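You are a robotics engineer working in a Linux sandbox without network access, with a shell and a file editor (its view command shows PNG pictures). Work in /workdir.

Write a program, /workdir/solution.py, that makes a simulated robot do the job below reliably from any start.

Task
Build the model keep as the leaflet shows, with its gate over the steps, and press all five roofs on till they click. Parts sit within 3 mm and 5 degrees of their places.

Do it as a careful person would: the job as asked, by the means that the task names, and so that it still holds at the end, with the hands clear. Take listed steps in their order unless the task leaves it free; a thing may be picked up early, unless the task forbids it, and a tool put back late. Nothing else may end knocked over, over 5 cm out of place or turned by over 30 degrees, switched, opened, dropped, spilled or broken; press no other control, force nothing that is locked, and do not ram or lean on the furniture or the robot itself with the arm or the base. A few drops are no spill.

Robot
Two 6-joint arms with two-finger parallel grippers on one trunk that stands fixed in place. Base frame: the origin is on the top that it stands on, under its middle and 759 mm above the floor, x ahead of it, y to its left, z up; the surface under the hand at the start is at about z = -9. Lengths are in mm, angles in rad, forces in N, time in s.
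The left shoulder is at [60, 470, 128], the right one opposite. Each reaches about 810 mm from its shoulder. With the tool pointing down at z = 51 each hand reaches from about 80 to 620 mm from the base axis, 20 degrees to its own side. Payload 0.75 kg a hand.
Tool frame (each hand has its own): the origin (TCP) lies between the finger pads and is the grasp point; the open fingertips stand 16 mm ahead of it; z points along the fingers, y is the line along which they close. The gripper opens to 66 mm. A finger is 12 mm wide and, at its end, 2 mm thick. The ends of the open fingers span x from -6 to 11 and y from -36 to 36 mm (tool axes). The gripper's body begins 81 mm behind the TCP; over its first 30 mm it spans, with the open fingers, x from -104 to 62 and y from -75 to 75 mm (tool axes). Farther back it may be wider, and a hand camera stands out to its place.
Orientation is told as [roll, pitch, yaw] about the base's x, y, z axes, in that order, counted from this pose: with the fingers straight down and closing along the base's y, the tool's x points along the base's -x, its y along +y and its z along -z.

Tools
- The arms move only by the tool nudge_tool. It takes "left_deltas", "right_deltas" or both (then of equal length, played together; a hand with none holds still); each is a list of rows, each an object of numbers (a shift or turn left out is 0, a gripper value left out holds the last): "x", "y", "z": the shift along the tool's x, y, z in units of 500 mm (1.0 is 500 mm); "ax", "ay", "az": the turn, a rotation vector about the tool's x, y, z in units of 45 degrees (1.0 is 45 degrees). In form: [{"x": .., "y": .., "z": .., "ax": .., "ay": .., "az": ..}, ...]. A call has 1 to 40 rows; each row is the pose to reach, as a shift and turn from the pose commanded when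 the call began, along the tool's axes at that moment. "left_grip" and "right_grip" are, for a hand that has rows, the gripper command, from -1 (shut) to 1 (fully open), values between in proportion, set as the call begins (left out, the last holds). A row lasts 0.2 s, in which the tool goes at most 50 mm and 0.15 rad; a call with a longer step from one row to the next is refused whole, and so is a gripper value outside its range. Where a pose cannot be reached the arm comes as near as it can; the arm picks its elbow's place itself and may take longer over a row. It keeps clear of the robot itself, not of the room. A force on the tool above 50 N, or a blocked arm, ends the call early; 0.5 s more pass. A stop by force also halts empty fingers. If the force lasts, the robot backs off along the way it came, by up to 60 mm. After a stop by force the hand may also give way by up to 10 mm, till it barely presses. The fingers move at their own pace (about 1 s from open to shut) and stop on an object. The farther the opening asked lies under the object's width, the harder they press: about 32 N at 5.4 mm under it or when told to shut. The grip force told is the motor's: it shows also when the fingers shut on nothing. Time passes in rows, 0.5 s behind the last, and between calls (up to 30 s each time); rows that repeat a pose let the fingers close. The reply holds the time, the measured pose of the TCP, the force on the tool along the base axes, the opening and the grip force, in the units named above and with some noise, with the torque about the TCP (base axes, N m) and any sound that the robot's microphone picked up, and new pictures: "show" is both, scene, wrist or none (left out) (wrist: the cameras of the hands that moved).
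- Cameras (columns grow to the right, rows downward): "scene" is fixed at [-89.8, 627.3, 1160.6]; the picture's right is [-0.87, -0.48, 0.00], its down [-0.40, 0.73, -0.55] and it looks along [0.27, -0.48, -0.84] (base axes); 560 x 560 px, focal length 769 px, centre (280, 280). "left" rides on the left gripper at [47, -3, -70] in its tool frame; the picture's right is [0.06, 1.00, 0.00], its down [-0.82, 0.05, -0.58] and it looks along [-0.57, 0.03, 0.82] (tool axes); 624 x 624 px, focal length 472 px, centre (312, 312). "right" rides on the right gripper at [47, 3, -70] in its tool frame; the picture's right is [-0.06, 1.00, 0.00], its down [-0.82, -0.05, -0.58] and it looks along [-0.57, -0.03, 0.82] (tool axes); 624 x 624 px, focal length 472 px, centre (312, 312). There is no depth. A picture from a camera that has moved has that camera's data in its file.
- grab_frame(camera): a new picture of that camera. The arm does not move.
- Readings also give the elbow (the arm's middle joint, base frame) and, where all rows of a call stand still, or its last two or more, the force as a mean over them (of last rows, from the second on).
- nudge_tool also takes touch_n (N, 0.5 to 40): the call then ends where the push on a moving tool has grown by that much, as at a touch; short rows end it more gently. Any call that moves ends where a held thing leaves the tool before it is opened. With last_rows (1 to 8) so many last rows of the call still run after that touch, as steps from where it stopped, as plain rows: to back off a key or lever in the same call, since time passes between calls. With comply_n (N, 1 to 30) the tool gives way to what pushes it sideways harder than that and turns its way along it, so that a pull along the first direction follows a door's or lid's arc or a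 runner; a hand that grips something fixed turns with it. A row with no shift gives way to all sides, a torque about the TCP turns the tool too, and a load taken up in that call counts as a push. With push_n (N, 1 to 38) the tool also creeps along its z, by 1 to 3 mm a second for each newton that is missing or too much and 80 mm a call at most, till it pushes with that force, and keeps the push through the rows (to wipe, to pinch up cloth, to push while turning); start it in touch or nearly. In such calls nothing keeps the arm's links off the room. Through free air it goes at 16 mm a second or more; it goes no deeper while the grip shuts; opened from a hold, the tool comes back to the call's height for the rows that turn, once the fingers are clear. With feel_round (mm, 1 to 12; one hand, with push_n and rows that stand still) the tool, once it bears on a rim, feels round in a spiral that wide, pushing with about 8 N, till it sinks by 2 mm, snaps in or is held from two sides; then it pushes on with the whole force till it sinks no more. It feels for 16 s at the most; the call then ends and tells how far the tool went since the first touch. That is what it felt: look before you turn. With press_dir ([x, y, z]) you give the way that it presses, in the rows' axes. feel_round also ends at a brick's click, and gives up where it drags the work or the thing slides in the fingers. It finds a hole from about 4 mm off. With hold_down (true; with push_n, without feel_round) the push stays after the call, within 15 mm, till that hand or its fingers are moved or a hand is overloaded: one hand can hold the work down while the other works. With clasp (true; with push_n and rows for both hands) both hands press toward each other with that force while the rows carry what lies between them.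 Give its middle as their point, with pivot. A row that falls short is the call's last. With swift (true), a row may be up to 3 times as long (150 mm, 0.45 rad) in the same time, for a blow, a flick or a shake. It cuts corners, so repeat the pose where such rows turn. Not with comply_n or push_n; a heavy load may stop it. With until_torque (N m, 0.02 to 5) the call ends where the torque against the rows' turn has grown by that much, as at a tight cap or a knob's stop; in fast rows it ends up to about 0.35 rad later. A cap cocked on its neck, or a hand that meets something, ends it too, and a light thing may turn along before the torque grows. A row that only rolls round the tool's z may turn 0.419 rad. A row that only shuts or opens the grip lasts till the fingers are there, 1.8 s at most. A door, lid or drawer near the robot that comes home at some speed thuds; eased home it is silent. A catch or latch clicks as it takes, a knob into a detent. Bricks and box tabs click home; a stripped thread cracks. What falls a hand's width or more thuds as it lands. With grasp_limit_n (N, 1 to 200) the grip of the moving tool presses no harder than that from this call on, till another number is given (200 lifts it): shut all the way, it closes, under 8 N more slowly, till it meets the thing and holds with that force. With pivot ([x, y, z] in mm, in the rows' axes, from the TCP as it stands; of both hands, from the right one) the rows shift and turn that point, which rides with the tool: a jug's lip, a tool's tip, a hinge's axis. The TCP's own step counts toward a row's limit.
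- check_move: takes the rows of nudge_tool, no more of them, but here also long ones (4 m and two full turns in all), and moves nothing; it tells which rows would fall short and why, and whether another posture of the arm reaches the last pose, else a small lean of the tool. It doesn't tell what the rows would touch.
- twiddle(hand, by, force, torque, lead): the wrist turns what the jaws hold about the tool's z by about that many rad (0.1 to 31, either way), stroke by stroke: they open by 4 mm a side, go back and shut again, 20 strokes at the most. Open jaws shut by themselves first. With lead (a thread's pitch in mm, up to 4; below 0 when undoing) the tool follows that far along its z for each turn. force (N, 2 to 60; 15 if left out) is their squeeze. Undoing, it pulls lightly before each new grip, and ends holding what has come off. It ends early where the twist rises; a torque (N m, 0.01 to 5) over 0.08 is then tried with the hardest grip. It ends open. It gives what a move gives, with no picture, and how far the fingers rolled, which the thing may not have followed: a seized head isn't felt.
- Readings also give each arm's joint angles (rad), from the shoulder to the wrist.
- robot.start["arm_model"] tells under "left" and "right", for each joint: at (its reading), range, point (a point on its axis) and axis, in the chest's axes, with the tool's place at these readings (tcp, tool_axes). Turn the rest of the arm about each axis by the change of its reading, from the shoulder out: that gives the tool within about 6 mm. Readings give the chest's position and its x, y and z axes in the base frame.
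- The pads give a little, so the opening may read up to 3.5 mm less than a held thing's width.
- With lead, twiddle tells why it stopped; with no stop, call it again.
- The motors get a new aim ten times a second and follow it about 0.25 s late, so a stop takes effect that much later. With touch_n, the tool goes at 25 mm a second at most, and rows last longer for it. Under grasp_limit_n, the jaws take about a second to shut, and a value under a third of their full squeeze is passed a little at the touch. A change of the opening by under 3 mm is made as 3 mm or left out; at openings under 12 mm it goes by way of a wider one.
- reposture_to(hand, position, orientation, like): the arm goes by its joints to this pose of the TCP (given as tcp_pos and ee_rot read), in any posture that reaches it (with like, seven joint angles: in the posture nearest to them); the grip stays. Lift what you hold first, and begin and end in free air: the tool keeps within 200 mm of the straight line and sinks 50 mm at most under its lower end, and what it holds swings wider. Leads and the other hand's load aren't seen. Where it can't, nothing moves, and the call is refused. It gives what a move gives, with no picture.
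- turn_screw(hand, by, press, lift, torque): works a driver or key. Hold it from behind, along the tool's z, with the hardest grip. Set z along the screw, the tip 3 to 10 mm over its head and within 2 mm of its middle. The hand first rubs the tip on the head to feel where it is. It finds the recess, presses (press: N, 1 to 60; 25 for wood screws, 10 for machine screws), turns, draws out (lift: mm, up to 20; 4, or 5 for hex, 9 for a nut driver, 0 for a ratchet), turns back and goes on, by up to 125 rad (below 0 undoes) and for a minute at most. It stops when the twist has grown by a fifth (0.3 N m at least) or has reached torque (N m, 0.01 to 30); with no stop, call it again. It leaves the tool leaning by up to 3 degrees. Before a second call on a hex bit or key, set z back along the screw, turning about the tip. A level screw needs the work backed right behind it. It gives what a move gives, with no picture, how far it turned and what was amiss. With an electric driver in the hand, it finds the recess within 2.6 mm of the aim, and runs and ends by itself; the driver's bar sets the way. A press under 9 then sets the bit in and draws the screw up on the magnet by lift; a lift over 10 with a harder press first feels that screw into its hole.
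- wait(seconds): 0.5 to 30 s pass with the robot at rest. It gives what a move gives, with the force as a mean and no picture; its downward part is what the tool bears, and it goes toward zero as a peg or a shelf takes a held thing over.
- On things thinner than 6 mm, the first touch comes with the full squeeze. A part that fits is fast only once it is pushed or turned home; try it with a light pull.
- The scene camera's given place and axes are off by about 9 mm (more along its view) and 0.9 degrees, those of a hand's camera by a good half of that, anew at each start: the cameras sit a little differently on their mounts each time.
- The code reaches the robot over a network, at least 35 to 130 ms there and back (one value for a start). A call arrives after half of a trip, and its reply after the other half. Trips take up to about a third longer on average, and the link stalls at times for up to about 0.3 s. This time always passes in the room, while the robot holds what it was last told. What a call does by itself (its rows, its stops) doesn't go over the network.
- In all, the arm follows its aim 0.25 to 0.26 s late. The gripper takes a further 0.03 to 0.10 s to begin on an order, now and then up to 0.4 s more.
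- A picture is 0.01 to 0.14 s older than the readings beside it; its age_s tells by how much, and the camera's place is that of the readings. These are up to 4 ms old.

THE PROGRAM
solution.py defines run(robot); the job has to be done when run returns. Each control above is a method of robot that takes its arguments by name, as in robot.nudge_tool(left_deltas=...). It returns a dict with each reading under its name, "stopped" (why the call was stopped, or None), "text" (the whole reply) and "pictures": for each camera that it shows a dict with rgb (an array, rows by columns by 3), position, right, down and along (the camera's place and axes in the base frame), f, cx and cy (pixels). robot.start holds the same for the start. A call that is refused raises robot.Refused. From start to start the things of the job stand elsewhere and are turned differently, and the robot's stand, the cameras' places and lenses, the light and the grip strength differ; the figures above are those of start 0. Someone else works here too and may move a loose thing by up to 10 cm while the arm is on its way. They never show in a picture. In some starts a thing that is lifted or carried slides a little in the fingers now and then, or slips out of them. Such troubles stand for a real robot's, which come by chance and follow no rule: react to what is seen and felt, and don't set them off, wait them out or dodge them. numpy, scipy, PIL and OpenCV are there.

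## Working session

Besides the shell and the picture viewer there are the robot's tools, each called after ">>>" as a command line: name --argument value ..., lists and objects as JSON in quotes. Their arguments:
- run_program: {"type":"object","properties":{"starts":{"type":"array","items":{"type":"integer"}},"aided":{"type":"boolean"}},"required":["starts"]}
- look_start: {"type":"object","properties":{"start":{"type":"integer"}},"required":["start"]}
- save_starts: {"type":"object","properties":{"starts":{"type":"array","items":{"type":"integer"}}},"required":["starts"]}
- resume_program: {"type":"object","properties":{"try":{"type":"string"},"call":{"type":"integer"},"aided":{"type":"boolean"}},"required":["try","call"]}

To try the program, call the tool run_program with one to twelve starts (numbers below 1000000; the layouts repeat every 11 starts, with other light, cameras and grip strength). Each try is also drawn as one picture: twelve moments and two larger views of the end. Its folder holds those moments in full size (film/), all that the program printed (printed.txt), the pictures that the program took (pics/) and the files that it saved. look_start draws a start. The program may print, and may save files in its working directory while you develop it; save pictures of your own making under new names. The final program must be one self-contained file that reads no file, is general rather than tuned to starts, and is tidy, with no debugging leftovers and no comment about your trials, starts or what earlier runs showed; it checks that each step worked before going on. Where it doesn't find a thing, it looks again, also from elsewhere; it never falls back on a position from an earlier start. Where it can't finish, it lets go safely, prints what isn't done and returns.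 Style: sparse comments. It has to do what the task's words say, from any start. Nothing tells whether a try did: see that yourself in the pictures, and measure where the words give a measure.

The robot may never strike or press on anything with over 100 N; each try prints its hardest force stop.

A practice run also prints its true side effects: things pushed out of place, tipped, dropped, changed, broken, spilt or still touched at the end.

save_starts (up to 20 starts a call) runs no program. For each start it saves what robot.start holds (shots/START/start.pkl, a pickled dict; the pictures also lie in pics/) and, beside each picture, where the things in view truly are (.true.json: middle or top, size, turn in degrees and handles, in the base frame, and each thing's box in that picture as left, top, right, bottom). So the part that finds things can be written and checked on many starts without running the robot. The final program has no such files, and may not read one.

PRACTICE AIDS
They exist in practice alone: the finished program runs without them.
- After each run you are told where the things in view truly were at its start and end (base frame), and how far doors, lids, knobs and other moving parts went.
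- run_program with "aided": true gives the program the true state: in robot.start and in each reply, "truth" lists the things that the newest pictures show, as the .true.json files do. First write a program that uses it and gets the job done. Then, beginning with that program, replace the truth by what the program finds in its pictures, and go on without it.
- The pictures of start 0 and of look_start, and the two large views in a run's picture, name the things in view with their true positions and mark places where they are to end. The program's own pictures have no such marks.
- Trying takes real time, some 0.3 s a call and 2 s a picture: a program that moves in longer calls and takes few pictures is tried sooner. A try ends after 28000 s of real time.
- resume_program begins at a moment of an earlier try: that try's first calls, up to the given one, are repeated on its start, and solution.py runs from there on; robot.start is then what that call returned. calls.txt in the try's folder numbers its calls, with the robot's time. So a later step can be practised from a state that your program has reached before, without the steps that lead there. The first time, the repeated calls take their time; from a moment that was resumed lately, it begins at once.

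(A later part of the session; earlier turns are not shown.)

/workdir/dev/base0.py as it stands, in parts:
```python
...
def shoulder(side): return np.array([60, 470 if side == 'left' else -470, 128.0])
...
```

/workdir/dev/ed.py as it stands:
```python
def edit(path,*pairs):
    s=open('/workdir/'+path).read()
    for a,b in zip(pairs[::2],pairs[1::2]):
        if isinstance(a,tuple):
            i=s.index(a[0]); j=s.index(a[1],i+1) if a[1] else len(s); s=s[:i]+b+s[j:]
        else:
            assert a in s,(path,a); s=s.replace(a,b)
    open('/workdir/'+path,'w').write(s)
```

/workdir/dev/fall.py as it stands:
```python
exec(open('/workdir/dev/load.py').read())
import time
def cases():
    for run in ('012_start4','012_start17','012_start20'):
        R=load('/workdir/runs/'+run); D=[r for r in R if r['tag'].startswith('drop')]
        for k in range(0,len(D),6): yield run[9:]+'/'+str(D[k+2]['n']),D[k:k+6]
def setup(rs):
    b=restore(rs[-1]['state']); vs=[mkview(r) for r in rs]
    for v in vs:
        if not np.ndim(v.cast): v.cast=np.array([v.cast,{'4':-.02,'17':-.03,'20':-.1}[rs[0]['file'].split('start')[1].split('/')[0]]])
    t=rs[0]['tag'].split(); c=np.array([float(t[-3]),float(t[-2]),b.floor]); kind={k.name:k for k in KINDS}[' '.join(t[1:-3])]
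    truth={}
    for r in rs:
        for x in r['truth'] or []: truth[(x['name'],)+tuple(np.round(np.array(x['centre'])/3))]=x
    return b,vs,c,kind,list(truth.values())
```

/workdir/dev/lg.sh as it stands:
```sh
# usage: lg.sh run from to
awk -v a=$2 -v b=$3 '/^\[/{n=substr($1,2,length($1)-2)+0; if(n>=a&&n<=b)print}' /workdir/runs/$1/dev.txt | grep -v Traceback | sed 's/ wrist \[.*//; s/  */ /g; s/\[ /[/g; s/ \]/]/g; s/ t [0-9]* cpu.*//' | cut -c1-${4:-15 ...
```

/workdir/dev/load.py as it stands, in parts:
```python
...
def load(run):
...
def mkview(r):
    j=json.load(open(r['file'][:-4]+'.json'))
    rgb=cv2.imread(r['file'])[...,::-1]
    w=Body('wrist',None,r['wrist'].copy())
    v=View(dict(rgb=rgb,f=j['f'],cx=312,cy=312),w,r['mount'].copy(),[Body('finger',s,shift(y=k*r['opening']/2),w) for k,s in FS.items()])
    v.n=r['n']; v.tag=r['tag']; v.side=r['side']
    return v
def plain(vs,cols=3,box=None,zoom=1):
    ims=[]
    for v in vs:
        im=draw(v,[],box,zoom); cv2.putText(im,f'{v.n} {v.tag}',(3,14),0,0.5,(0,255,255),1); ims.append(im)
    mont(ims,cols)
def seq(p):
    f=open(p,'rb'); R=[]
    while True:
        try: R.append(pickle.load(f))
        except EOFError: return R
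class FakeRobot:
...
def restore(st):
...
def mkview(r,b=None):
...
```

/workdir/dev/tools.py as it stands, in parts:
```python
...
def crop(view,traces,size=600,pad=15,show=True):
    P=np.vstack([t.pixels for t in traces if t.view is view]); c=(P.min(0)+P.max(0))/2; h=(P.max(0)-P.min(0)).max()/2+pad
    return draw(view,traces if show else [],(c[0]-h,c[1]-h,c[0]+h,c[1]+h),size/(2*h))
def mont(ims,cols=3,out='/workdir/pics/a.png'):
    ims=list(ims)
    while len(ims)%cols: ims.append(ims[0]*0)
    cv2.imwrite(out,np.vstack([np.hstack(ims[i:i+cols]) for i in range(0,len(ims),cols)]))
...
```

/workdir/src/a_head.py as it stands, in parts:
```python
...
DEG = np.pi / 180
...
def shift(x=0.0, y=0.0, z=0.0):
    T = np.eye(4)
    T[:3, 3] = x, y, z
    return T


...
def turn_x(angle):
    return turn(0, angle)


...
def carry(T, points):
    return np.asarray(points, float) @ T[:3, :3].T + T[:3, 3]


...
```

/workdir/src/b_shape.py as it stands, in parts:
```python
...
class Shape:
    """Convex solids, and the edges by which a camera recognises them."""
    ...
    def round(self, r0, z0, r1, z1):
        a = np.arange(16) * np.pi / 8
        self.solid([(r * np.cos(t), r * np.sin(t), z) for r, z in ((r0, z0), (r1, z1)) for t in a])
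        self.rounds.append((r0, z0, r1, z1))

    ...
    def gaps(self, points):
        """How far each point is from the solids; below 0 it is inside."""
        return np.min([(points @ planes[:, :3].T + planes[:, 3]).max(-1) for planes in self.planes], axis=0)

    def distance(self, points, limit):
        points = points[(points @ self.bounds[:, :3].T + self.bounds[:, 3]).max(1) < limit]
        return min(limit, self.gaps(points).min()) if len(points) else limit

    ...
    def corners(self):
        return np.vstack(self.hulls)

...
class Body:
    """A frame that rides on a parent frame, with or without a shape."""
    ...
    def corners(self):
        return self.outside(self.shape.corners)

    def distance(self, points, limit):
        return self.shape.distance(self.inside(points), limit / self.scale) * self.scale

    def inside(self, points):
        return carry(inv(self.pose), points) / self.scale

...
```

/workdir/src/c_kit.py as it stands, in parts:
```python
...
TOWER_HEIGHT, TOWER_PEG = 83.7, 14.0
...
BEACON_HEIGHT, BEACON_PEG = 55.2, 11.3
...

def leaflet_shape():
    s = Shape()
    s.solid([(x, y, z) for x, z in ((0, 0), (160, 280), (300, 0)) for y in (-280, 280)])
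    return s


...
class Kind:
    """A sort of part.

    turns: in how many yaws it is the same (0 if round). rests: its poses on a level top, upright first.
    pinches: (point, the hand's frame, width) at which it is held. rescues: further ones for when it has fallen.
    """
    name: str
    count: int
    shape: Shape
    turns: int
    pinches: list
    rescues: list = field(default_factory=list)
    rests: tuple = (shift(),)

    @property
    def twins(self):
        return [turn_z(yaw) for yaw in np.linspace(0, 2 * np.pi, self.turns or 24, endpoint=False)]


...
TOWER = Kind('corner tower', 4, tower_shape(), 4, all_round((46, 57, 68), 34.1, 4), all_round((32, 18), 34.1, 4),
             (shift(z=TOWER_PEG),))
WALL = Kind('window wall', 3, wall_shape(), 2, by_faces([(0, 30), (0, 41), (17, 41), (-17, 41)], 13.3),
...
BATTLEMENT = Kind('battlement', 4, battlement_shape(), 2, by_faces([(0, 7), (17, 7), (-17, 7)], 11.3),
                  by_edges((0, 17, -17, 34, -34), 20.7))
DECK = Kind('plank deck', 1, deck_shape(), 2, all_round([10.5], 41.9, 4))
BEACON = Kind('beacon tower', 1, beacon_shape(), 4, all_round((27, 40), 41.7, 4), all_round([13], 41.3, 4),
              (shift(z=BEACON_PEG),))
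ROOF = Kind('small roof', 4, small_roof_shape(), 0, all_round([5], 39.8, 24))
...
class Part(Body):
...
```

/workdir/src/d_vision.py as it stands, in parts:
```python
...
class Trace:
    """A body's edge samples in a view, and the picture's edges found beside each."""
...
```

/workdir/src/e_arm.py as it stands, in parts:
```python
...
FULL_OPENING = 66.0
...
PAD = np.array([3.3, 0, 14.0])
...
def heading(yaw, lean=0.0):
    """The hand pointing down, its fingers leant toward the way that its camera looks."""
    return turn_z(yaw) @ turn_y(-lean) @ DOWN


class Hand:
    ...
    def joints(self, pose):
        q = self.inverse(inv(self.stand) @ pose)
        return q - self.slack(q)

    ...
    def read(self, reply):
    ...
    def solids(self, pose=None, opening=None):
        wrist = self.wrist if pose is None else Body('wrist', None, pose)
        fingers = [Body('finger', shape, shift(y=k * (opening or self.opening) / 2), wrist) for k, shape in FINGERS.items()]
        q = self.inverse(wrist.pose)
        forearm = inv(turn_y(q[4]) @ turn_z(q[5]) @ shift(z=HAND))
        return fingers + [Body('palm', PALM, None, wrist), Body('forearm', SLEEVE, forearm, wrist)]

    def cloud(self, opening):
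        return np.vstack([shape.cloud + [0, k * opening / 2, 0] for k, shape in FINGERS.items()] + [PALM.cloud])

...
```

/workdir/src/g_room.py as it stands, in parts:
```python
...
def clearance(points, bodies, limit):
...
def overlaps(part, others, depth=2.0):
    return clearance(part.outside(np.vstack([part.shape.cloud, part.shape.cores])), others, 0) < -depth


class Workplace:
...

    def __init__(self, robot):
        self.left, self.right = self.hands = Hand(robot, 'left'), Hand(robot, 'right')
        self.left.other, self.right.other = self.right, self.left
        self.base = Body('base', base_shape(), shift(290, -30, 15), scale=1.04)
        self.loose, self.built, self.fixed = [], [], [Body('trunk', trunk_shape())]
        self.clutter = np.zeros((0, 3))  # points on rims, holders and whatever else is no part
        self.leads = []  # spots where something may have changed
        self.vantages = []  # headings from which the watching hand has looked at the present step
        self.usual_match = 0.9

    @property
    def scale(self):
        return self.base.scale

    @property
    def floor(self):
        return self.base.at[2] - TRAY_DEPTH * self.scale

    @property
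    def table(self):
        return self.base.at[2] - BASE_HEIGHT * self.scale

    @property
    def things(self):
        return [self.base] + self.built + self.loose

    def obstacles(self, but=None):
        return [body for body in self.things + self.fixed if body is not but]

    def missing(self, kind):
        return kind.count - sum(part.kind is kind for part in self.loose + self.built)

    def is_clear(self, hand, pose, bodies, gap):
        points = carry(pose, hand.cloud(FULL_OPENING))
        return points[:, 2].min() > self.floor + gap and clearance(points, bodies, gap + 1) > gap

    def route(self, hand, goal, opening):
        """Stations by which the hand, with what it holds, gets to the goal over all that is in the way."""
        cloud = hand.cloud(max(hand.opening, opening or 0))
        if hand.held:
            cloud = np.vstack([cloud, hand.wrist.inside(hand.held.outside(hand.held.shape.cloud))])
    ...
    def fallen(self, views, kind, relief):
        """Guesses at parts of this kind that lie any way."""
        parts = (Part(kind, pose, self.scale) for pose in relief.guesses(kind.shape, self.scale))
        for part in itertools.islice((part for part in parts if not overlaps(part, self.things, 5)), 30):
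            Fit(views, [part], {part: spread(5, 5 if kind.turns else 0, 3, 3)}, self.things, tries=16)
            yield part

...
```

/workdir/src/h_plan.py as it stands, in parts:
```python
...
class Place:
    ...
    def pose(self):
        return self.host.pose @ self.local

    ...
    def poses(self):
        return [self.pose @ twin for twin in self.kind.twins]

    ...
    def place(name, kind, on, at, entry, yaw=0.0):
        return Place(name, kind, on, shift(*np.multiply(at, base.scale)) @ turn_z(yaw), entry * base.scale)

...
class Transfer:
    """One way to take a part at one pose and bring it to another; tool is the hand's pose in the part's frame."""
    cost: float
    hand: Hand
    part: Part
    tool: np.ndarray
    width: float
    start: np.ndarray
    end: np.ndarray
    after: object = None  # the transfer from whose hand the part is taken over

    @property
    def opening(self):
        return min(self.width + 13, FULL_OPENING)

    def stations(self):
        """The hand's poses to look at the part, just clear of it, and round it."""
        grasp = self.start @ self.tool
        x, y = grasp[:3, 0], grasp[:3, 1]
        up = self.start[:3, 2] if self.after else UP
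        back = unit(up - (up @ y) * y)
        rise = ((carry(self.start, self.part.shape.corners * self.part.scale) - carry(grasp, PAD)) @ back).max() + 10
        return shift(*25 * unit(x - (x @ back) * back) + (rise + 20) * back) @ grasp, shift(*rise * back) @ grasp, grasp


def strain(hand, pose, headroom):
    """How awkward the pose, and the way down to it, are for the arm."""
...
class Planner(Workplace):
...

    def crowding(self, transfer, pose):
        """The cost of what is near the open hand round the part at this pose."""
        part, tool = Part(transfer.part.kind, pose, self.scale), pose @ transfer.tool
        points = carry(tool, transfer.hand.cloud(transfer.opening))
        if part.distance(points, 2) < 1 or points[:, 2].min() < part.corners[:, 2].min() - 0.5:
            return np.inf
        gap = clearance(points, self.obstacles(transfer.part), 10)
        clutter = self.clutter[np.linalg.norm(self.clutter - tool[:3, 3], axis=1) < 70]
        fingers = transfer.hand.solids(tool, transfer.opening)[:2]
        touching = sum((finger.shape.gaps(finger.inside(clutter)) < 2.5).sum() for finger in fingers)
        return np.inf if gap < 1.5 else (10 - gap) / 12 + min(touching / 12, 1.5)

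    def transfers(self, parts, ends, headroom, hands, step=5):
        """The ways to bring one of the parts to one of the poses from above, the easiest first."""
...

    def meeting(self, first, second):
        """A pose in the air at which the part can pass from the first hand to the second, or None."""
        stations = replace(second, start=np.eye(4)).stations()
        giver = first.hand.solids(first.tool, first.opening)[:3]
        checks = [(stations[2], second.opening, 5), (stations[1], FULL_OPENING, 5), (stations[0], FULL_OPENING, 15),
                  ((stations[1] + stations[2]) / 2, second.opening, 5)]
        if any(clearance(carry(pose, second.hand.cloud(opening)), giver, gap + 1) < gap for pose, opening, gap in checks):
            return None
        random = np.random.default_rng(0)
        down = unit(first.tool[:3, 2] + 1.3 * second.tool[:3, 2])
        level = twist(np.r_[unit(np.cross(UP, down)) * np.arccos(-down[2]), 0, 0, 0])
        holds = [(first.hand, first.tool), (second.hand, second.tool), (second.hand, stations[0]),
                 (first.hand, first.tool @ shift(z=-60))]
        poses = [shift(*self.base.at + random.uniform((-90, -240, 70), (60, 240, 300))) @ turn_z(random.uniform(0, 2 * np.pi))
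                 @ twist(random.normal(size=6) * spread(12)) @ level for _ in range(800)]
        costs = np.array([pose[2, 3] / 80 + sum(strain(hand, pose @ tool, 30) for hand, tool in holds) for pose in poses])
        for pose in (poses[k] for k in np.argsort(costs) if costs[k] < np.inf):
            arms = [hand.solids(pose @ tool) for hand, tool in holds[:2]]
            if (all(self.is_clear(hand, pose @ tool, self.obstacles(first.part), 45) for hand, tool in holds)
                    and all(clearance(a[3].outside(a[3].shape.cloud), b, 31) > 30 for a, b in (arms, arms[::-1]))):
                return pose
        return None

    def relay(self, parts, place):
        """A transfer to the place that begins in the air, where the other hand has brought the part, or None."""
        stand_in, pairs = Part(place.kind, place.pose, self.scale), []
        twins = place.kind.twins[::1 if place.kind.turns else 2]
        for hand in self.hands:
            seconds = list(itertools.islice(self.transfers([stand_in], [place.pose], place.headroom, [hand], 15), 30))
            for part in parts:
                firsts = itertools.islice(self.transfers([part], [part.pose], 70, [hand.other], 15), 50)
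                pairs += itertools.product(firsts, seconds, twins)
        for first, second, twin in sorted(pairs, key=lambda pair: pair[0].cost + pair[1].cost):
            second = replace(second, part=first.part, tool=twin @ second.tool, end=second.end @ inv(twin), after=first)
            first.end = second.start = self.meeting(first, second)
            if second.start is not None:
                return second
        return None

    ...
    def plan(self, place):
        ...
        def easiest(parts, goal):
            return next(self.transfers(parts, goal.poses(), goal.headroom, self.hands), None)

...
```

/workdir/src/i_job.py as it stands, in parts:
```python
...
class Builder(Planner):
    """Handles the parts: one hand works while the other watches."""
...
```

View /workdir/pics/a.png

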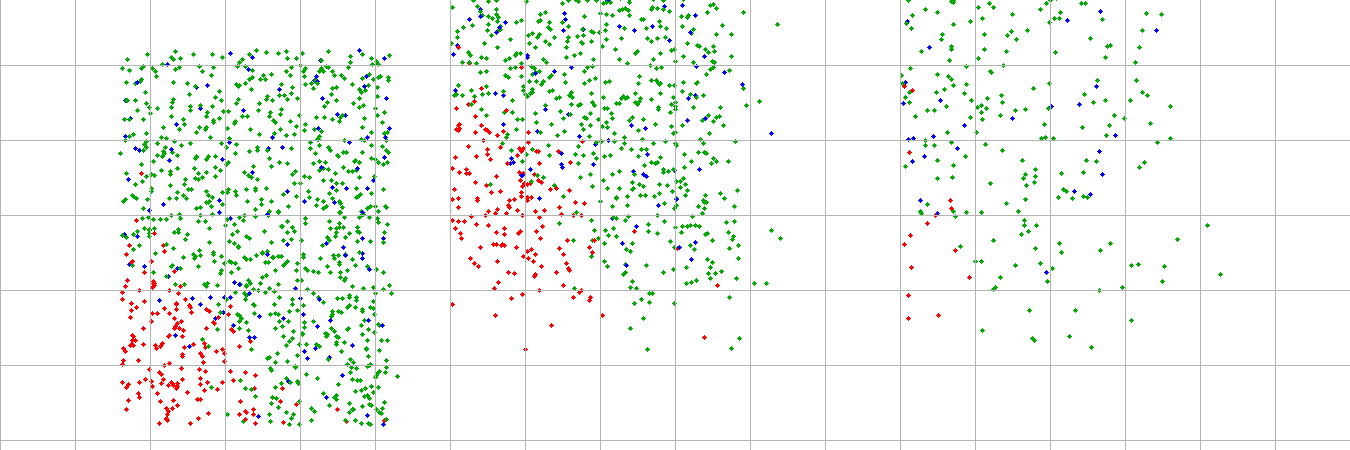

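```bash
cd /workdir && cat > /tmp/t35.py <<'E'
exec(open('/workdir/dev/load.py').read())
from scipy.optimize import differential_evolution
O=pickle.load(open('/workdir/runs/016_start5/x3.pkl','rb')); b=Builder(FakeRobot())
X=[];Y=[];I=[]
for side,T,o in O:
    h=getattr(b,side); t=o['text']
    if np.hypot(*(T[:3,3]-h.shoulder)[:2])<265 and ('body' in t or 'short' not in t):
        P=(carry(T,h.cloud(66)[::9])-h.shoulder*[1,1,0])*[1,h.sign,1]; X.append(P); Y.append('body' in t); I.append((side,T[:3,3]-h.shoulder*[1,1,0],h.joints(T).round(1),t[85:110]))
X=np.array(X,'f4');Y=np.array(Y); r=np.hypot(X[...,0],X[...,1]); z=X[...,2]
def gap(p): return np.minimum(np.maximum(r-p[0]-(p[1]-p[0])*z/p[2],z-p[2]),np.maximum(np.maximum(X[...,0]-p[3],abs(X[...,1])-p[4]),z-p[5])).min(1)
res=differential_evolution(lambda p:(1/(1+np.exp(np.clip(-gap(p)*(1-2*Y)/3,-30,30)))).sum(),[(50,160),(30,130),(100,220),(60,160),(60,200),(0,50)],maxiter=25,popsize=8,seed=0,polish=False)
g=gap(res.x); print(res.x,res.fun,np.sort(g[Y])[-14:],np.sort(g[~Y])[:14],sep='\n')
for k in np.argsort(-g*Y)[:6]: print(round(g[k]),*I[k])
for k in np.argsort(g*~Y)[:4]: print(round(g[k]),*I[k])
E
python3 /tmp/t35.py
```

```text
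[148.37 129.31 219.75 157.72 198.47  46.02]
573.0680284990619
[-47.75 -46.04 -45.99 -43.69 -41.95 -41.56 -37.92 -35.54 -34.39 -29.25 -23.7  -13.41 -11.71  -4.13]
[-91.55 -88.91 -84.4  -80.4  -79.26 -78.85 -78.46 -77.91 -76.93 -76.33 -75.5  -75.29 -75.02 -72.89]
-89 right [ 58.07  57.68 136.29] [ 1.1 -1.   2.6 -0.1  1.6 -1.2] 
41 right [181.93 113.07 205.82] [ 0.4 -0.3  2.   0.2  1.7 -2.5] 
-34 right [159.85  82.53  54.9 ] [ 0.5 -0.4  2.6  0.   1.   1.7] 
-38 right [137.59  -9.01 158.46] [-0.1 -0.7  2.4  0.1  1.5  0.8] 
28 right [224.54 -77.8   94.98] [-0.3 -0.3  2.3  0.   1.1  2.1] 
30 right [135.84 185.07 199.56] [ 0.9 -0.4  2.1  0.   1.5  1.4] 
-92 right [154.9  -98.14  74.18] [-0.4 -0.8  2.8 -0.2  0.8 -2.6] 
-89 right [ 58.07  57.68 136.29] [ 1.1 -1.   2.6 -0.1  1.6 -1.2] 
-84 right [ 63.9   62.18 136.85] [ 0.8 -1.   2.6  0.   1.5  1.7] 
-80 left [ 19.79 -89.3  138.67] [-1.3 -0.9  2.6 -0.   1.5  1.9] 
```

```bash
cd /workdir && sed -i 's/np.clip(-gap(p)/np.clip(gap(p)/' /tmp/t35.py && python3 /tmp/t35.py
```

```text
[137.66  98.06 108.52 128.43 115.75   2.32]
35.53698691439256
[ 7.95  8.89  8.94  9.16 11.02 12.49 14.72 15.51 17.87 30.9  39.83 58.39 58.74 63.05]
[-12.55  -8.26  -8.16  -7.25  -6.67  -6.59  -4.24  -3.82  -3.11  -1.08  -0.34   0.8    1.6    2.61]
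63 right [ -18.42 -255.66   13.03] [-1.8 -0.   2.4  0.4  0.8 -1.9]  by 207.0 mm and 0.297 ra
59 left [ 17.76 -92.43 177.85] [-0.  -0.8  2.6 -0.5  1.9  2.3] by 19.0 mm and 0.192 rad;
58 left [-21.99 223.99  20.2 ] [1.4 0.1 2.3 0.3 1.1 0.5] by 178.0 mm and 0.489 rad
40 left [ -7.67 230.76  12.45] [ 1.6 -0.1  2.5  0.   0.7  1.8] by 193.0 mm and 0.087 rad
31 right [ 72.27  55.53 146.14] [ 1.9 -1.   2.6 -0.5  1.8  2. ]  by 13.0 mm and 0.052 rad
18 left [ 81.99  61.99 137.97] [-0.5 -0.8  2.6  0.5  1.7 -2.3] by 15.0 mm and 0.157 rad;
-13 right [ 70.52  73.81 111.91] [ 1.  -0.8  2.6 -0.1  1.4 -0.8] 
-8 right [  79.52 -116.4    35.18] [-1.  -0.5  2.7 -0.   1.  -0.1] 
-8 right [ 68.84 -55.09 116.25] [-0.7 -1.   2.6  0.   1.5 -0.3] 
-7 right [ 54.88 -96.15 109.05] [-1.  -0.8  2.6 -0.   1.4 -0.5] 
```

```bash
cd /workdir && sh dev/lg.sh 014_start9 669 712 200 | grep -v -E "found$"; cat > /tmp/t36.py <<'E'
exec(open('/workdir/dev/load.py').read())
R=load('/workdir/runs/014_start9'); M=seq('/workdir/runs/014_start9/moves.pkl')
for x in M:
    if 669<x['n']<684: print(x['n'],x['side'][0],x['who'][:2],np.array(x['F']),x['w'])
vs=[mkview(r) for r in R if 669<r['n']<700]; ims=[]
for v in vs[:1]+vs[2:4]:
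    P=[p for p in vs[0].b.loose if p.kind is BATTLEMENT]; ims.append(crop(v,[Trace(v,p,P) for p in P],500,60))
mont(ims,3)
E
python3 /tmp/t36.py
```

```text
[669] fit look_at_keep base 1959 match 0.74 like 0.56 base [0. 0. 0.1 0.4 0.2 -0.]
[669] fit look_at_keep base 1961 match 0.75 like 0.44 base [0. 0. 0.3 -0. -0. 0.]
[669] fit look_at_keep base 1959 match 0.75 like 0.56 base [0. 0. 0.1 0.2 -0.9 -0.]
[669] fit look_at_keep base 2063 match 0.39 like 0.74 base [0. 0. -0.3 1.8 -0.6 0.]
[669] fit look_at_keep base 1779 match 0.38 like 0.72 base [0. 0. 1.2 -0.9 -0.6 0.]
[669] fit inspect battlement 396 match 0.86 like 0.86 battlement [-0.3 1. -0.7 -0.4 1.1 0.7]
[669] RELAY left [0. -33.4 10.2] [-75.7 58.1 -58.1 -14.4 -33.9 10.2] meet [69.7 20.5 -143.5 330.7 -5.2 175.6]
[669] == front battlement right battlement [288.4 133.5 -1.3] cost 1.01 lean -0 pinch [-0. 0. 6.9] q [1.1 0.6 1.2 0.1 1.4 -0.7] room 0.61
[672] fit find_again battlement 168 match 0.89 like 0.89 battlement [-0.1 0.6 -0.5 0.2 -2.5 0.6]
[682] TROUBLE take the fingers missed the battlement
[684] SCAN [285.8 133.5 -1.5] 125
[686] reset left [-0.1 0.1 -0.1 0.2 0.2 0.]
[697] found battlement [287.0, 133.0, -1.0] -102 t89 L0.80;
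[697] missing {} clutter 13539 cpu 996
[697] RELAY left [0. -33.4 10.2] [-75.7 58.1 -58.1 -14.4 -33.9 10.2] meet [69.7 20.5 -143.5 330.7 -5.2 175.6]
[697] == front battlement right battlement [287.4 133. -1.5] cost 1.01 lean -0 pinch [-0. 0. 6.9] q [1.1 0.6 1.2 0.1 1.4 -0.7] room 0.61
[701] fit find_again battlement 168 match 0.89 like 0.89 battlement [-0.1 0.8 -0.2 -0.2 -1.4 0.4]
[711] TROUBLE take the fingers missed the battlement
670 r ['move', 'travel'] [3.3 1.1 1.3] 66.0
671 l ['move', 'travel'] [-0.5 -1.1  2.2] 66.0
673 l ['move', 'take'] [-2.4  1.5  1.3] 33.0
674 l ['move', 'settle'] [-2.3  5.  16.6] 34.0
675 l ['move', 'settle'] [-4.1  5.8 18.1] 33.7
676 l ['move', 'settle'] [-5.4  7.3 23.4] 34.3
677 l ['move', 'settle'] [-5.1  6.4 26.1] 34.3
678 l ['move', 'settle'] [-4.4  6.9 25.5] 34.3
679 l ['move', 'settle'] [-4.8  7.4 25. ] 34.3
680 l ['move', 'settle'] [-4.4  5.7 30.1] 34.3
681 l ['grip', 'take'] [-3.4  5.5 28.9] 34.3
682 l ['move', 'take'] [ 1.  -2.6 -1.6] 33.0
```

View /workdir/pics/a.png

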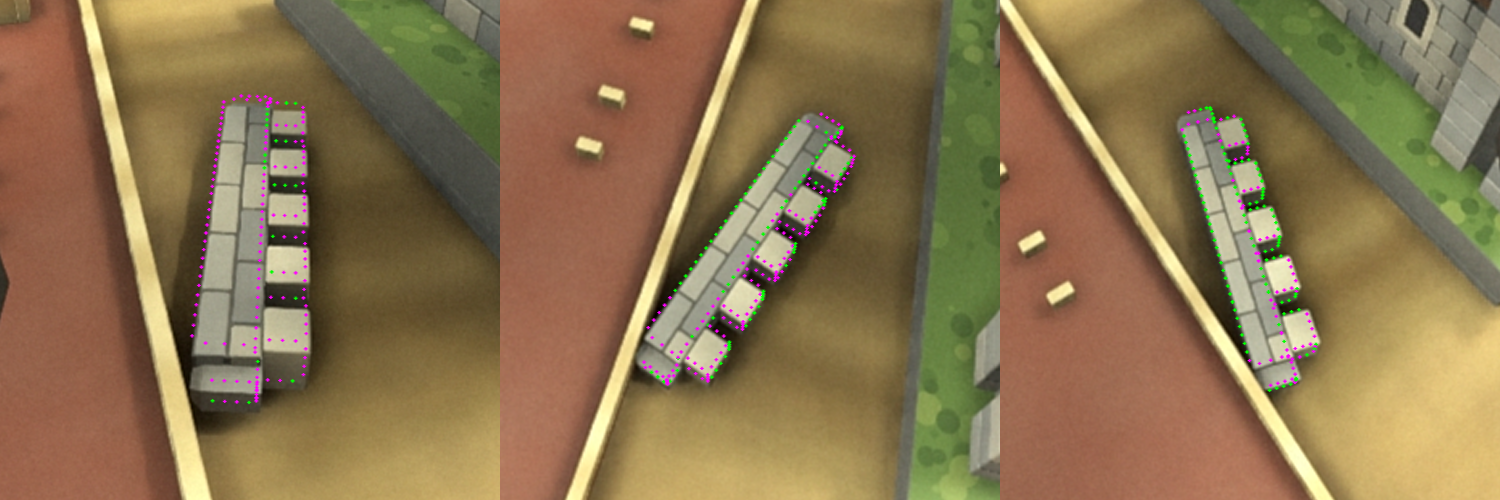

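```bash
cd /workdir && cat > /tmp/t37.py <<'E'
exec(open('/workdir/dev/load.py').read())
ims=[]
for run,n in (('014_start9',669),('014_start2',60)):
    S=seq('/workdir/runs/'+run+'/states.pkl'); b=restore([s for s in S if s[0]>=n][0][2])
    im=np.full((450,1000,3),255,np.uint8); px=lambda p:(int(500-p[1]),int(560-p[0]))
    for t in b.things: cv2.polylines(im,[cv2.convexHull(np.array([px(c) for c in t.corners]))],True,(0,160,0))
    for p in b.clutter: im[px(p)[::-1] if 0<=px(p)[1]<450 and 0<=px(p)[0]<1000 else (0,0)]=(255,0,0) if p[2]<b.floor+16 else (0,0,255)
    ims.append(im)
mont(ims,1)
E
python3 /tmp/t37.py; grep -h -o '"name": "[^"]*"' shots/0/pics/*.true.json | sort | uniq -c
```

```text
      9 "name": "battlement"
      3 "name": "beacon tower"
     12 "name": "corner tower"
      3 "name": "gate wall"
      3 "name": "keep base"
      3 "name": "model flag"
      3 "name": "plank deck"
      3 "name": "small roof"
      9 "name": "window wall"
```

View /workdir/pics/a.png

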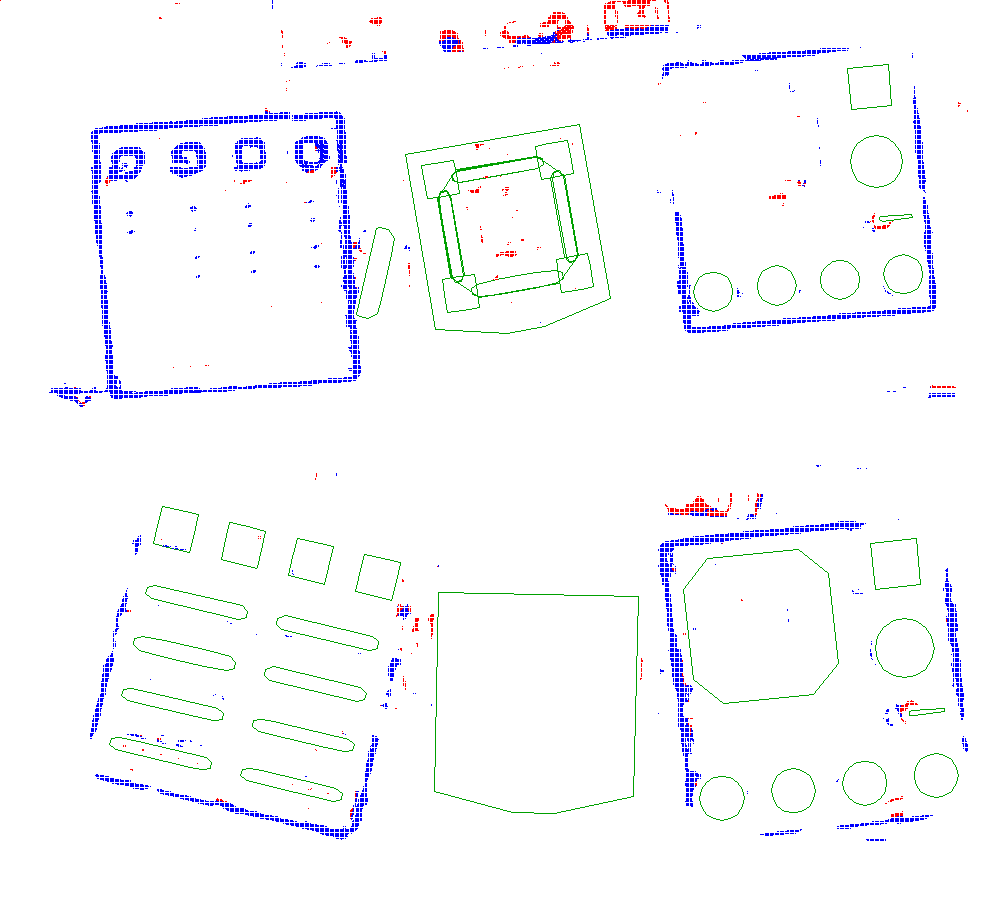

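```bash
cd /workdir && cat > /tmp/t38.py <<'E'
exec(open('/workdir/dev/load.py').read())
np.set_printoptions(precision=0)
for run,n in (('014_start9',669),('014_start7',201)):
    S=seq('/workdir/runs/'+run+'/plans.pkl'); s=[s for s in S if s[0]>=n][0]; b=restore(s[2]); pl=[p for p in b.places if p.name==s[1]][0]
    P=[p for p in b.loose if p.kind is pl.kind]; print(run,P[0].at,P[0].pose[:3,2]*10)
    for h in b.hands:
        seen=set()
        for t in b.transfers(P,[P[0].pose],70,[h],15):
            k=tuple(carry(t.tool,PAD).round())
            if k not in seen: print('  ',h.side,np.array(k),'%.2f'%t.cost,(t.start@t.tool)[:3,2]*10)
            seen.add(k)
R=load('/workdir/runs/014_start7'); plain([mkview(r) for r in R if 188<r['n']<202][1:6:2],3,zoom=.8)
E
python3 /tmp/t38.py; sh dev/lg.sh 014_start7 140 202 200 | grep -E "found |SCAN"
```

```text
014_start9 [288. 134.  -1.] [ -2. -10.   0.]
   left [ 0.  0. 10.] 4.91 [  2.  -1. -10.]
   left [  0. -17.  10.] 4.97 [  2.  -1. -10.]
   left [  0. -33.  10.] 5.36 [  2.  -1. -10.]
   left [ 0. 17. 10.] 5.46 [  2.  -1. -10.]
   left [ 0. 33. 10.] 7.11 [  2.  -1. -10.]
014_start7 [372. 109.  22.] [10. -0.  0.]
[149] SCAN [313.8 105.8 99.9] 125
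[162] found window wall [357.0, 209.0, 11.0] 173 t75 L0.90;
[162] SCAN [423.2 295.7 14.5] 125
[175] SCAN [294.1 209.2 -0.2] 125
[188] found window wall [303.0, 208.0, 8.0] -7 t68 L0.90; battlement [241.0, 215.0, -0.0] -7 t1 L0.84;
[188] SCAN [346. 202.8 -0.] 125
[201] found corner tower [372.0, 109.0, 22.0] 25 t90 L0.88;
```

View /workdir/pics/a.png

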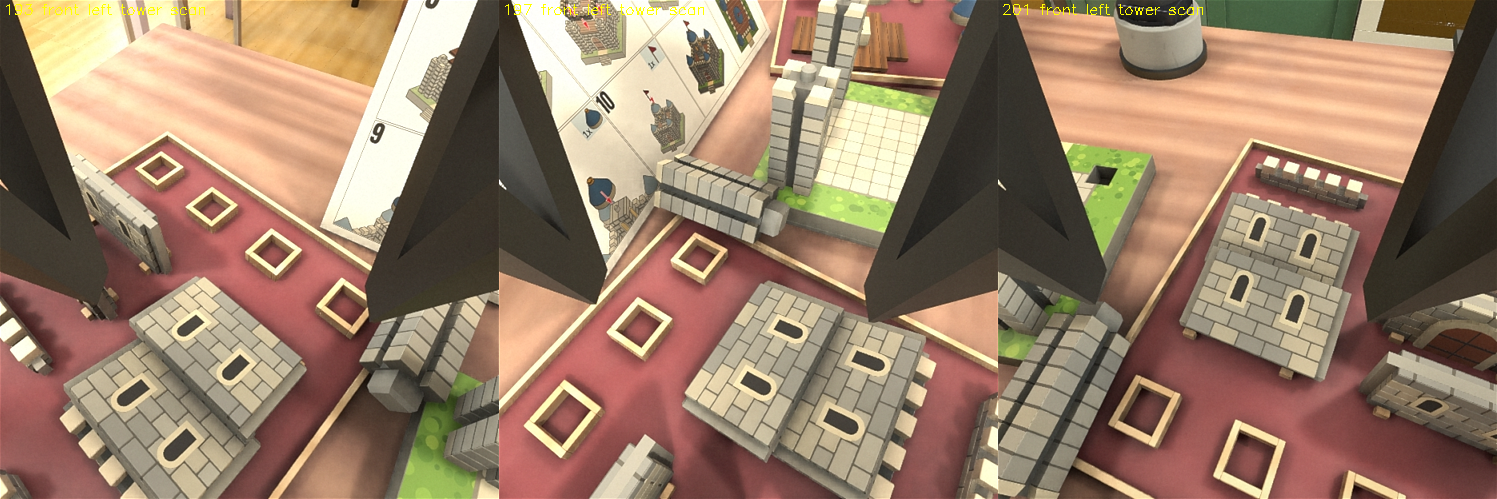

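```bash
cd /workdir && cat > /tmp/t39.py <<'E'
exec(open('/workdir/dev/load.py').read())
np.set_printoptions(precision=0)
for run,n in (('014_start7',201),('014_start9',669)):
    S=seq('/workdir/runs/'+run+'/plans.pkl'); s=[s for s in S if s[0]>=n][0]; b=restore(s[2]); pl=[p for p in b.places if p.name==s[1]][0]
    part=[p for p in b.loose if p.kind is pl.kind][0]; kind=part.kind
    for (point,frame,width),lean in itertools.product(kind.pinches+kind.rescues,np.arange(-180,180,90)*DEG):
        tool=shift(*np.multiply(point,b.scale))@frame@heading(0,lean)@shift(*-PAD); T=part.pose@tool
        if T[2,2]>-.7: continue
        op=width*b.scale+13; P=carry(T,b.left.cloud(op))
        print(point,T[:3,2]*10,T[:3,0]*10,['%.1f'%strain(h,T,70) for h in b.hands],'self %.1f low %.1f'%(part.distance(P,2),P[:,2].min()-part.corners[:,2].min()),[(o.name,round(g)) for o in b.obstacles(part) if (g:=clearance(P,[o],10))<10],[int((f.shape.gaps(f.inside(b.clutter))<2.5).sum()) for f in b.left.solids(T,op)[:2]])
E
python3 /tmp/t39.py
```

```text
(0, 0, 46) [ 0.  4. -9.] [-10.   0.  -0.] ['inf', 'inf'] self 2.0 low 11.5 [('corner tower', -10)] [0, 0]
(0, 0, 46) [ 0.  4. -9.] [10. -0.  0.] ['inf', 'inf'] self 2.0 low 11.5 [('base', 8), ('corner tower', -6)] [0, 1]
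(0, 0, 57) [ 0.  4. -9.] [-10.   0.  -0.] ['inf', 'inf'] self 2.0 low 11.5 [('corner tower', -5)] [0, 0]
(0, 0, 57) [ 0.  4. -9.] [10. -0.  0.] ['inf', 'inf'] self 2.0 low 11.6 [('corner tower', -4)] [0, 0]
(0, 0, 68) [ 0.  4. -9.] [-10.   0.  -0.] ['inf', 'inf'] self 2.0 low 11.6 [('corner tower', 1)] [0, 0]
(0, 0, 68) [ 0.  4. -9.] [10. -0.  0.] ['inf', 'inf'] self 2.0 low 11.6 [('corner tower', -6)] [0, 0]
(0, 0, 32) [ 0.  4. -9.] [-10.   0.  -0.] ['1.0', 'inf'] self 2.0 low 11.4 [('base', 1), ('corner tower', -7)] [1, 0]
(0, 0, 32) [ 0.  4. -9.] [10. -0.  0.] ['1.9', 'inf'] self 2.0 low 11.4 [('base', -1), ('corner tower', -6)] [0, 1]
(0, 0, 18) [ 0.  4. -9.] [-10.   0.  -0.] ['0.9', 'inf'] self 2.0 low 11.3 [('base', -7), ('corner tower', -7)] [3, 0]
(0, 0, 18) [ 0.  4. -9.] [10. -0.  0.] ['1.7', 'inf'] self 2.0 low 11.4 [('base', -7), ('corner tower', -11)] [0, 3]
(0, 0, 10.35) [ -0.  -0. -10.] [10. -2. -0.] ['0.8', 'inf'] self 2.0 low 3.5 [('corner tower', 7), ('battlement', 2)] [11, 26]
(0, 0, 10.35) [ -0.  -0. -10.] [-10.   2.   0.] ['0.1', 'inf'] self 2.0 low 3.6 [('corner tower', -2), ('corner tower', -1), ('window wall', 10), ('plank deck', 9), ('battlement', 2)] [28, 17]
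(0, 17, 10.35) [ -0.  -0. -10.] [10. -2. -0.] ['0.9', 'inf'] self 2.0 low 3.4 [('corner tower', 0), ('window wall', 8), ('plank deck', 8), ('battlement', 2)] [15, 25]
(0, 17, 10.35) [ -0.  -0. -10.] [-10.   2.   0.] ['0.1', 'inf'] self 2.0 low 3.5 [('corner tower', 2), ('corner tower', -1), ('window wall', 4), ('plank deck', 4), ('battlement', 2)] [26, 15]
(0, -17, 10.35) [ -0.  -0. -10.] [10. -2. -0.] ['0.8', 'inf'] self 2.0 low 3.6 [('corner tower', 3), ('battlement', 2)] [2, 91]
(0, -17, 10.35) [ -0.  -0. -10.] [-10.   2.   0.] ['0.1', 'inf'] self 2.0 low 3.7 [('corner tower', 3), ('corner tower', 0), ('battlement', 2)] [85, 2]
(0, 34, 10.35) [ -0.  -0. -10.] [10. -2. -0.] ['0.9', 'inf'] self 2.0 low 3.4 [('base', 7), ('corner tower', 1), ('window wall', 1), ('plank deck', 1), ('battlement', 2)] [8, 22]
(0, 34, 10.35) [ -0.  -0. -10.] [-10.   2.   0.] ['0.1', 'inf'] self 2.0 low 3.4 [('base', 7), ('corner tower', -2), ('corner tower', -1), ('window wall', -3), ('plank deck', -1), ('battlement', -2)] [19, 4]
(0, -34, 10.35) [ -0.  -0. -10.] [10. -2. -0.] ['0.8', 'inf'] self 2.0 low 3.7 [('corner tower', 0)] [0, 78]
(0, -34, 10.35) [ -0.  -0. -10.] [-10.   2.   0.] ['0.1', 'inf'] self 2.0 low 3.8 [('corner tower', 9), ('corner tower', -1), ('battlement', 8)] [84, 0]
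```

```bash
cd /workdir && cat /tmp/t11.py; ls -la /tmp/*.pkl; sed -n 105,160p src/b_shape.py
```

```text
exec(open('/workdir/dev/fall.py').read())
run=sys.argv[1]; f=f'/tmp/sv_{run}.pkl'; R=load('runs/'+run); b=restore(R[18]['state']); K={k.name:k for k in KINDS}
if not os.path.exists(f):
    it=iter([R[18:24],R[24:30]]); b.circle=lambda c,d:[mkview(r) for r in next(it)]; b.survey()
    pickle.dump(([(p.name,p.pose) for p in b.loose],b.clutter,b.fixed[1].pose),open(f,'wb'))
L,b.clutter,T=pickle.load(open(f,'rb')); b.loose=[Part(K[n],P,b.scale) for n,P in L]; b.fixed[1:]=[Body('leaflet',leaflet_shape(),T)]
rng=np.random.default_rng(1)
for i,pl in enumerate(b.places):
    p=[p for p in b.loose if p.kind is pl.kind][0]
    if i in (3,6,7,12,13,17,18,19):
        out=[]
        while len(out)<8:
            T=turn_z(rng.uniform(0,6.3))@turn_y((125 if pl.clicks else 90)*DEG); p.put(T); C=p.corners
            p.put(shift(rng.uniform(200,420)-C[:,0].mean(),rng.uniform(100,380)*(1 if i<13 else -1)-C[:,1].mean(),b.floor-C[:,2].min())@T)
            if overlaps(p,b.obstacles(p),0) or p.distance(b.clutter,1)<0: continue
            t=time.time()
            try: tr,to=b.plan(pl); o=('R%.1f+%.1f z%.0f'%(tr.after.cost,tr.cost,tr.start[2,3]) if tr.after else ('B' if to is not pl else 'D')+'%.1f'%tr.cost)
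            except Trouble: o='FAIL(%d)'%len(list(b.transfers([p],[p.pose],70,b.hands,15)))
            out.append(o+' %.0fs'%(time.time()-t))
        print(pl.name,' | '.join(out))
    p.put(pl.pose,pl.host); pl.part=p; b.loose.remove(p); b.built.append(p)
-rw-r--r-- 1 agent agent 286257 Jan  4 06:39 /tmp/cal.pkl
-rw-r--r-- 1 agent agent 148832 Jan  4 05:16 /tmp/sv_012_start14.pkl
-rw-r--r-- 1 agent agent 167240 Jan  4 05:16 /tmp/sv_012_start4.pkl
-rw-r--r-- 1 agent agent  42047 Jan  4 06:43 /tmp/tray.pkl
        return np.reshape([face(np.r_[spot[:3], 1]) for spot in self.spots], (-1, 3))

    def blocks(self, eye, points, margin):
        """Which lines of sight from the eye to the points pass through a solid."""
        hidden = np.zeros(len(points), bool)
        near = np.flatnonzero(pierces(self.bounds, eye, points, margin))
        if len(near):
            for planes in self.planes:
                hidden[near] |= pierces(planes, eye, points[near], margin)
        return hidden

    def gaps(self, points):
        """How far each point is from the solids; below 0 it is inside."""
        return np.min([(points @ planes[:, :3].T + planes[:, 3]).max(-1) for planes in self.planes], axis=0)

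    def distance(self, points, limit):
        points = points[(points @ self.bounds[:, :3].T + self.bounds[:, 3]).max(1) < limit]
        return min(limit, self.gaps(points).min()) if len(points) else limit

    @cached_property
    def corners(self):
        return np.vstack(self.hulls)

    @cached_property
    def cores(self):
        return np.array([hull.mean(0) for hull in self.hulls])

    @cached_property
    def bounds(self):
        return np.c_[np.vstack([np.eye(3), -np.eye(3)]), np.r_[-self.corners.max(0), self.corners.min(0)]]

    def scatter(self, gap):
        """Points spread over the solids' faces, with their normals."""
        rows = []
        for hull in map(ConvexHull, self.hulls):
            for triangle, plane in zip(hull.points[hull.simplices], hull.equations):
                n = int(2 * np.ptp(triangle, axis=0).max() / gap) + 1
                points = np.array([(i, j, n - i - j) for i in range(n + 1) for j in range(n + 1 - i)]) @ triangle / n
                rows.append(np.c_[points, np.tile(plane[:3], (len(points), 1))])
        rows = np.random.default_rng(0).permutation(np.vstack(rows))
        return rows[np.sort(np.unique(rows[:, :3] // gap, axis=0, return_index=True)[1])]

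    @cached_property
    def cloud(self):
        return np.vstack([self.corners, self.scatter(4 * self.pitch)[:, :3]])

    @cached_property
    def skin(self):
        """Points on the outside, their normals, and the number of the nearest spot's tint."""
        rows = self.scatter(1.5 * self.pitch)
        for planes in self.planes:
            rows = rows[((rows[:, :3] + 0.3 * rows[:, 3:]) @ planes[:, :3].T + planes[:, 3]).max(1) > 0.1]
        nearest = np.linalg.norm(rows[:, None, :3] - self.spots[:, :3], axis=2).argmin(1)
        return rows[:, :3], rows[:, 3:], np.array([TINTS.index(tuple(spot[3:])) for spot in self.spots])[nearest]
```

```bash
cd /workdir && cat > /tmp/e4.py <<'E'
exec(open('/workdir/dev/ed.py').read())
edit('src/c_kit.py',
"def leaflet_shape():", '''def plinth_shape():
    s = Shape()
    s.round(145, 0, 105, 118)
    return s


def leaflet_shape():''',
"rescues: further ones for when it has fallen.\n", "rescues: further ones for when it has fallen.\n    skew: by how many degrees the fingers may meet its faces askew.\n",
"    rests: tuple = (shift(),)\n", "    rests: tuple = (shift(),)\n    skew: float = 6\n",
"             (shift(z=TOWER_PEG),))", "             (shift(z=TOWER_PEG),), skew=26)",
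"34, -34), 20.7))", "34, -34), 20.7), skew=12)",
"              (shift(z=BEACON_PEG),))", "              (shift(z=BEACON_PEG),), skew=20)")
edit('src/g_room.py',
"        self.clutter = np.zeros((0, 3))", "        self.fixed += [Body('plinth', plinth_shape(), shift(*hand.shoulder[:2])) for hand in self.hands]\n        self.clutter = np.zeros((0, 3))")
edit('src/h_plan.py',
("    after: object = None", "        x, y = grasp["), '''    margin: float = 13.0  # how much wider than the part the fingers open
    skew: float = 0.0  # how far the hand rolls aside to get at the part, which squares up as the fingers shut
    after: object = None  # the transfer from whose hand the part is taken over

    @property
    def opening(self):
        return min(self.width + self.margin, FULL_OPENING)

    @property
    def grasp(self):
        return self.start @ self.tool @ shift(*PAD) @ turn_x(self.skew) @ shift(*-PAD)

    def resembles(self, other):
        return self.hand is other.hand and np.linalg.norm((self.grasp - other.grasp)[:3] * [10, 10, 10, 1]) < 12

    def stations(self):
        """The hand's poses to look at the part, just clear of it, and round it."""
        grasp = self.grasp
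''',
("    def crowding(", "    def meeting("), '''    def __init__(self, robot):
        super().__init__(robot)
        self.failed = []  # transfers that have not worked for the present step
        self.cramped = False  # whether narrow and skew grips are considered too

    def crowding(self, transfer, pose, tool, opening):
        """The cost of what is near the open hand round the part at this pose."""
        part, points = Part(transfer.part.kind, pose, self.scale), carry(tool, transfer.hand.cloud(opening))
        if part.distance(points, 3) < (2.5 if transfer.skew else 1) or points[:, 2].min() < part.corners[:, 2].min() - 0.5:
            return np.inf
        gap = clearance(points, self.obstacles(transfer.part), 10)
        if gap < 1.5:
            return np.inf
        clutter = self.clutter[np.linalg.norm(self.clutter - tool[:3, 3], axis=1) < 70]
        gaps = np.min([finger.shape.gaps(finger.inside(clutter)) for finger in transfer.hand.solids(tool, opening)[:2]], axis=0)
        return (10 - gap) / 12 + np.sqrt(np.clip(1 - gaps / 3, 0, 1).sum()) / 3

    def grips(self, part, hand, step):
        """The ways for the hand to take the part, at the cost of being unusual."""
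        kind, manners = part.kind, [(13, 0)]
        if self.cramped:
            manners = list(itertools.product((13, 7), kind.skew * DEG * np.array([0, 0.5, -0.5, 1, -1])))
        for point, frame, width in kind.pinches + kind.rescues * (not part.upright):
            for lean, (margin, skew) in itertools.product(np.arange(-180, 180, step) * DEG, manners):
                tool = shift(*np.multiply(point, self.scale)) @ frame @ heading(0, lean) @ shift(*-PAD)
                cost = np.linalg.norm(np.subtract(point, kind.pinches[0][0])) / 40
                cost += (13 - margin) / 20 + 0.5 * abs(skew) / (kind.skew * DEG)
                yield Transfer(cost, hand, part, tool, width * self.scale, part.pose, None, margin + 25 * abs(skew), skew)

    def transfers(self, parts, place, hands, step=5):
        """The ways to take one of the parts and to lower it into the place, if any; the easiest first."""
        known, heap = {}, []

        def once(function, key, *arguments):
            if key not in known:
                known[key] = function(*arguments)
            return known[key]

        def effort(hand, pose, height):
            steep = pose[2, 2] < -0.45 and pose[2, 0] < 0.7
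            return once(strain, (hand, height, pose.round(2).tobytes()), hand, pose, height) if steep else np.inf

        ends = place.poses() if place else [None]
        for part, hand in itertools.product(parts, hands):
            buried = overlaps(Part(part.kind, shift(z=8) @ part.pose, self.scale), [p for p in self.loose if p is not part])
            for grip in self.grips(part, hand, step):
                cost = grip.cost + effort(hand, grip.grasp, 70) + 3 * buried + 1.5 * sum(map(grip.resembles, self.failed))
                for end in ends if cost < np.inf else []:
                    total = cost + (effort(hand, end @ grip.tool, place.headroom) if place else 0)
                    if total < np.inf:
                        heapq.heappush(heap, (total, len(heap), False, replace(grip, cost=total, end=end)))
        while heap and heap[0][0] < np.inf:
            _, number, complete, option = heapq.heappop(heap)
            if complete:
                yield option
                continue
            stops = [(option.start, option.grasp, option.opening)]
            stops += [(option.end, option.end @ option.tool, option.parting)] if place else []
            for pose, tool, opening in stops:
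                option.cost += once(self.crowding, (option.part, tool.round(2).tobytes(), opening), option, pose, tool, opening)
            heapq.heappush(heap, (option.cost, number, True, option))

''',
'''    @property
    def grasp(''', '''    @property
    def parting(self):
        return min(self.width + 13, FULL_OPENING)

    @property
    def grasp(''',
"first.hand.solids(first.tool, first.opening)", "first.hand.solids(first.tool, first.parting)",
"self.transfers([stand_in], [place.pose], place.headroom, [hand], 15), 30))", "self.transfers([stand_in], place, [hand], 15), 30))",
"self.transfers([part], [part.pose], 70, [hand.other], 15), 50)", "self.transfers([part], None, [hand.other], 15), 50)",
"self.transfers(parts, goal.poses(), goal.headroom, self.hands)", "self.transfers(parts, goal, self.hands)")
E
python3 /tmp/e4.py; sed -n '/def relay/,$p' src/h_plan.py
```

```text
    def relay(self, parts, place):
        """A transfer to the place that begins in the air, where the other hand has brought the part, or None."""
        stand_in, pairs = Part(place.kind, place.pose, self.scale), []
        twins = place.kind.twins[::1 if place.kind.turns else 2]
        for hand in self.hands:
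            seconds = list(itertools.islice(self.transfers([stand_in], place, [hand], 15), 30))
            for part in parts:
                firsts = itertools.islice(self.transfers([part], None, [hand.other], 15), 50)
                pairs += itertools.product(firsts, seconds, twins)
        for first, second, twin in sorted(pairs, key=lambda pair: pair[0].cost + pair[1].cost):
            second = replace(second, part=first.part, tool=twin @ second.tool, end=second.end @ inv(twin), after=first)
            first.end = second.start = self.meeting(first, second)
            if second.start is not None:
                return second
        return None

    def benches(self, kind):
        """Places in the middle of the keep where a part can stand till it is taken with a better grip."""
        height = (WALL_HEIGHT + COLLAR_HEIGHT) * any(part.kind is DECK for part in self.built) + kind.rests[0][2, 3]
        for yaw in np.array([0, 90, 45, -45]) * DEG:
            bench = Place('bench', kind, self.base, shift(z=height * self.scale) @ turn_z(yaw), 0)
            if kind not in (BEACON, FLAG) and not overlaps(Part(kind, bench.pose, self.scale), self.built):
                yield bench

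    def plan(self, place):
        """The transfer that next brings a part toward its place, and where it leaves it."""
        def easiest(parts, goal):
            return next(self.transfers(parts, goal, self.hands), None)

        parts = [part for part in self.loose if part.kind is place.kind]
        parts = [part for part in parts if np.abs(self.base.inside(part.corners)[:, :2]).max(1).min() < 85] or parts
        if not parts:
            raise Trouble(f'no {place.kind.name} is to be found')
        direct = easiest(parts, place)
        options = [(direct.cost, direct, place)] if direct else []
        if not direct or direct.cost > 2:
            for bench in self.benches(place.kind):
                first = easiest(parts, bench)
                second = first and easiest([Part(place.kind, bench.pose, self.scale)], place)
                options += [(first.cost + second.cost + 1, first, bench)] if second else []
        if options:
            return min(options, key=lambda option: option[0])[1:]
        transfer = self.relay(parts, place)
        if not transfer:
            raise Trouble(f'no {place.kind.name} can be brought there')
        return transfer, place
```

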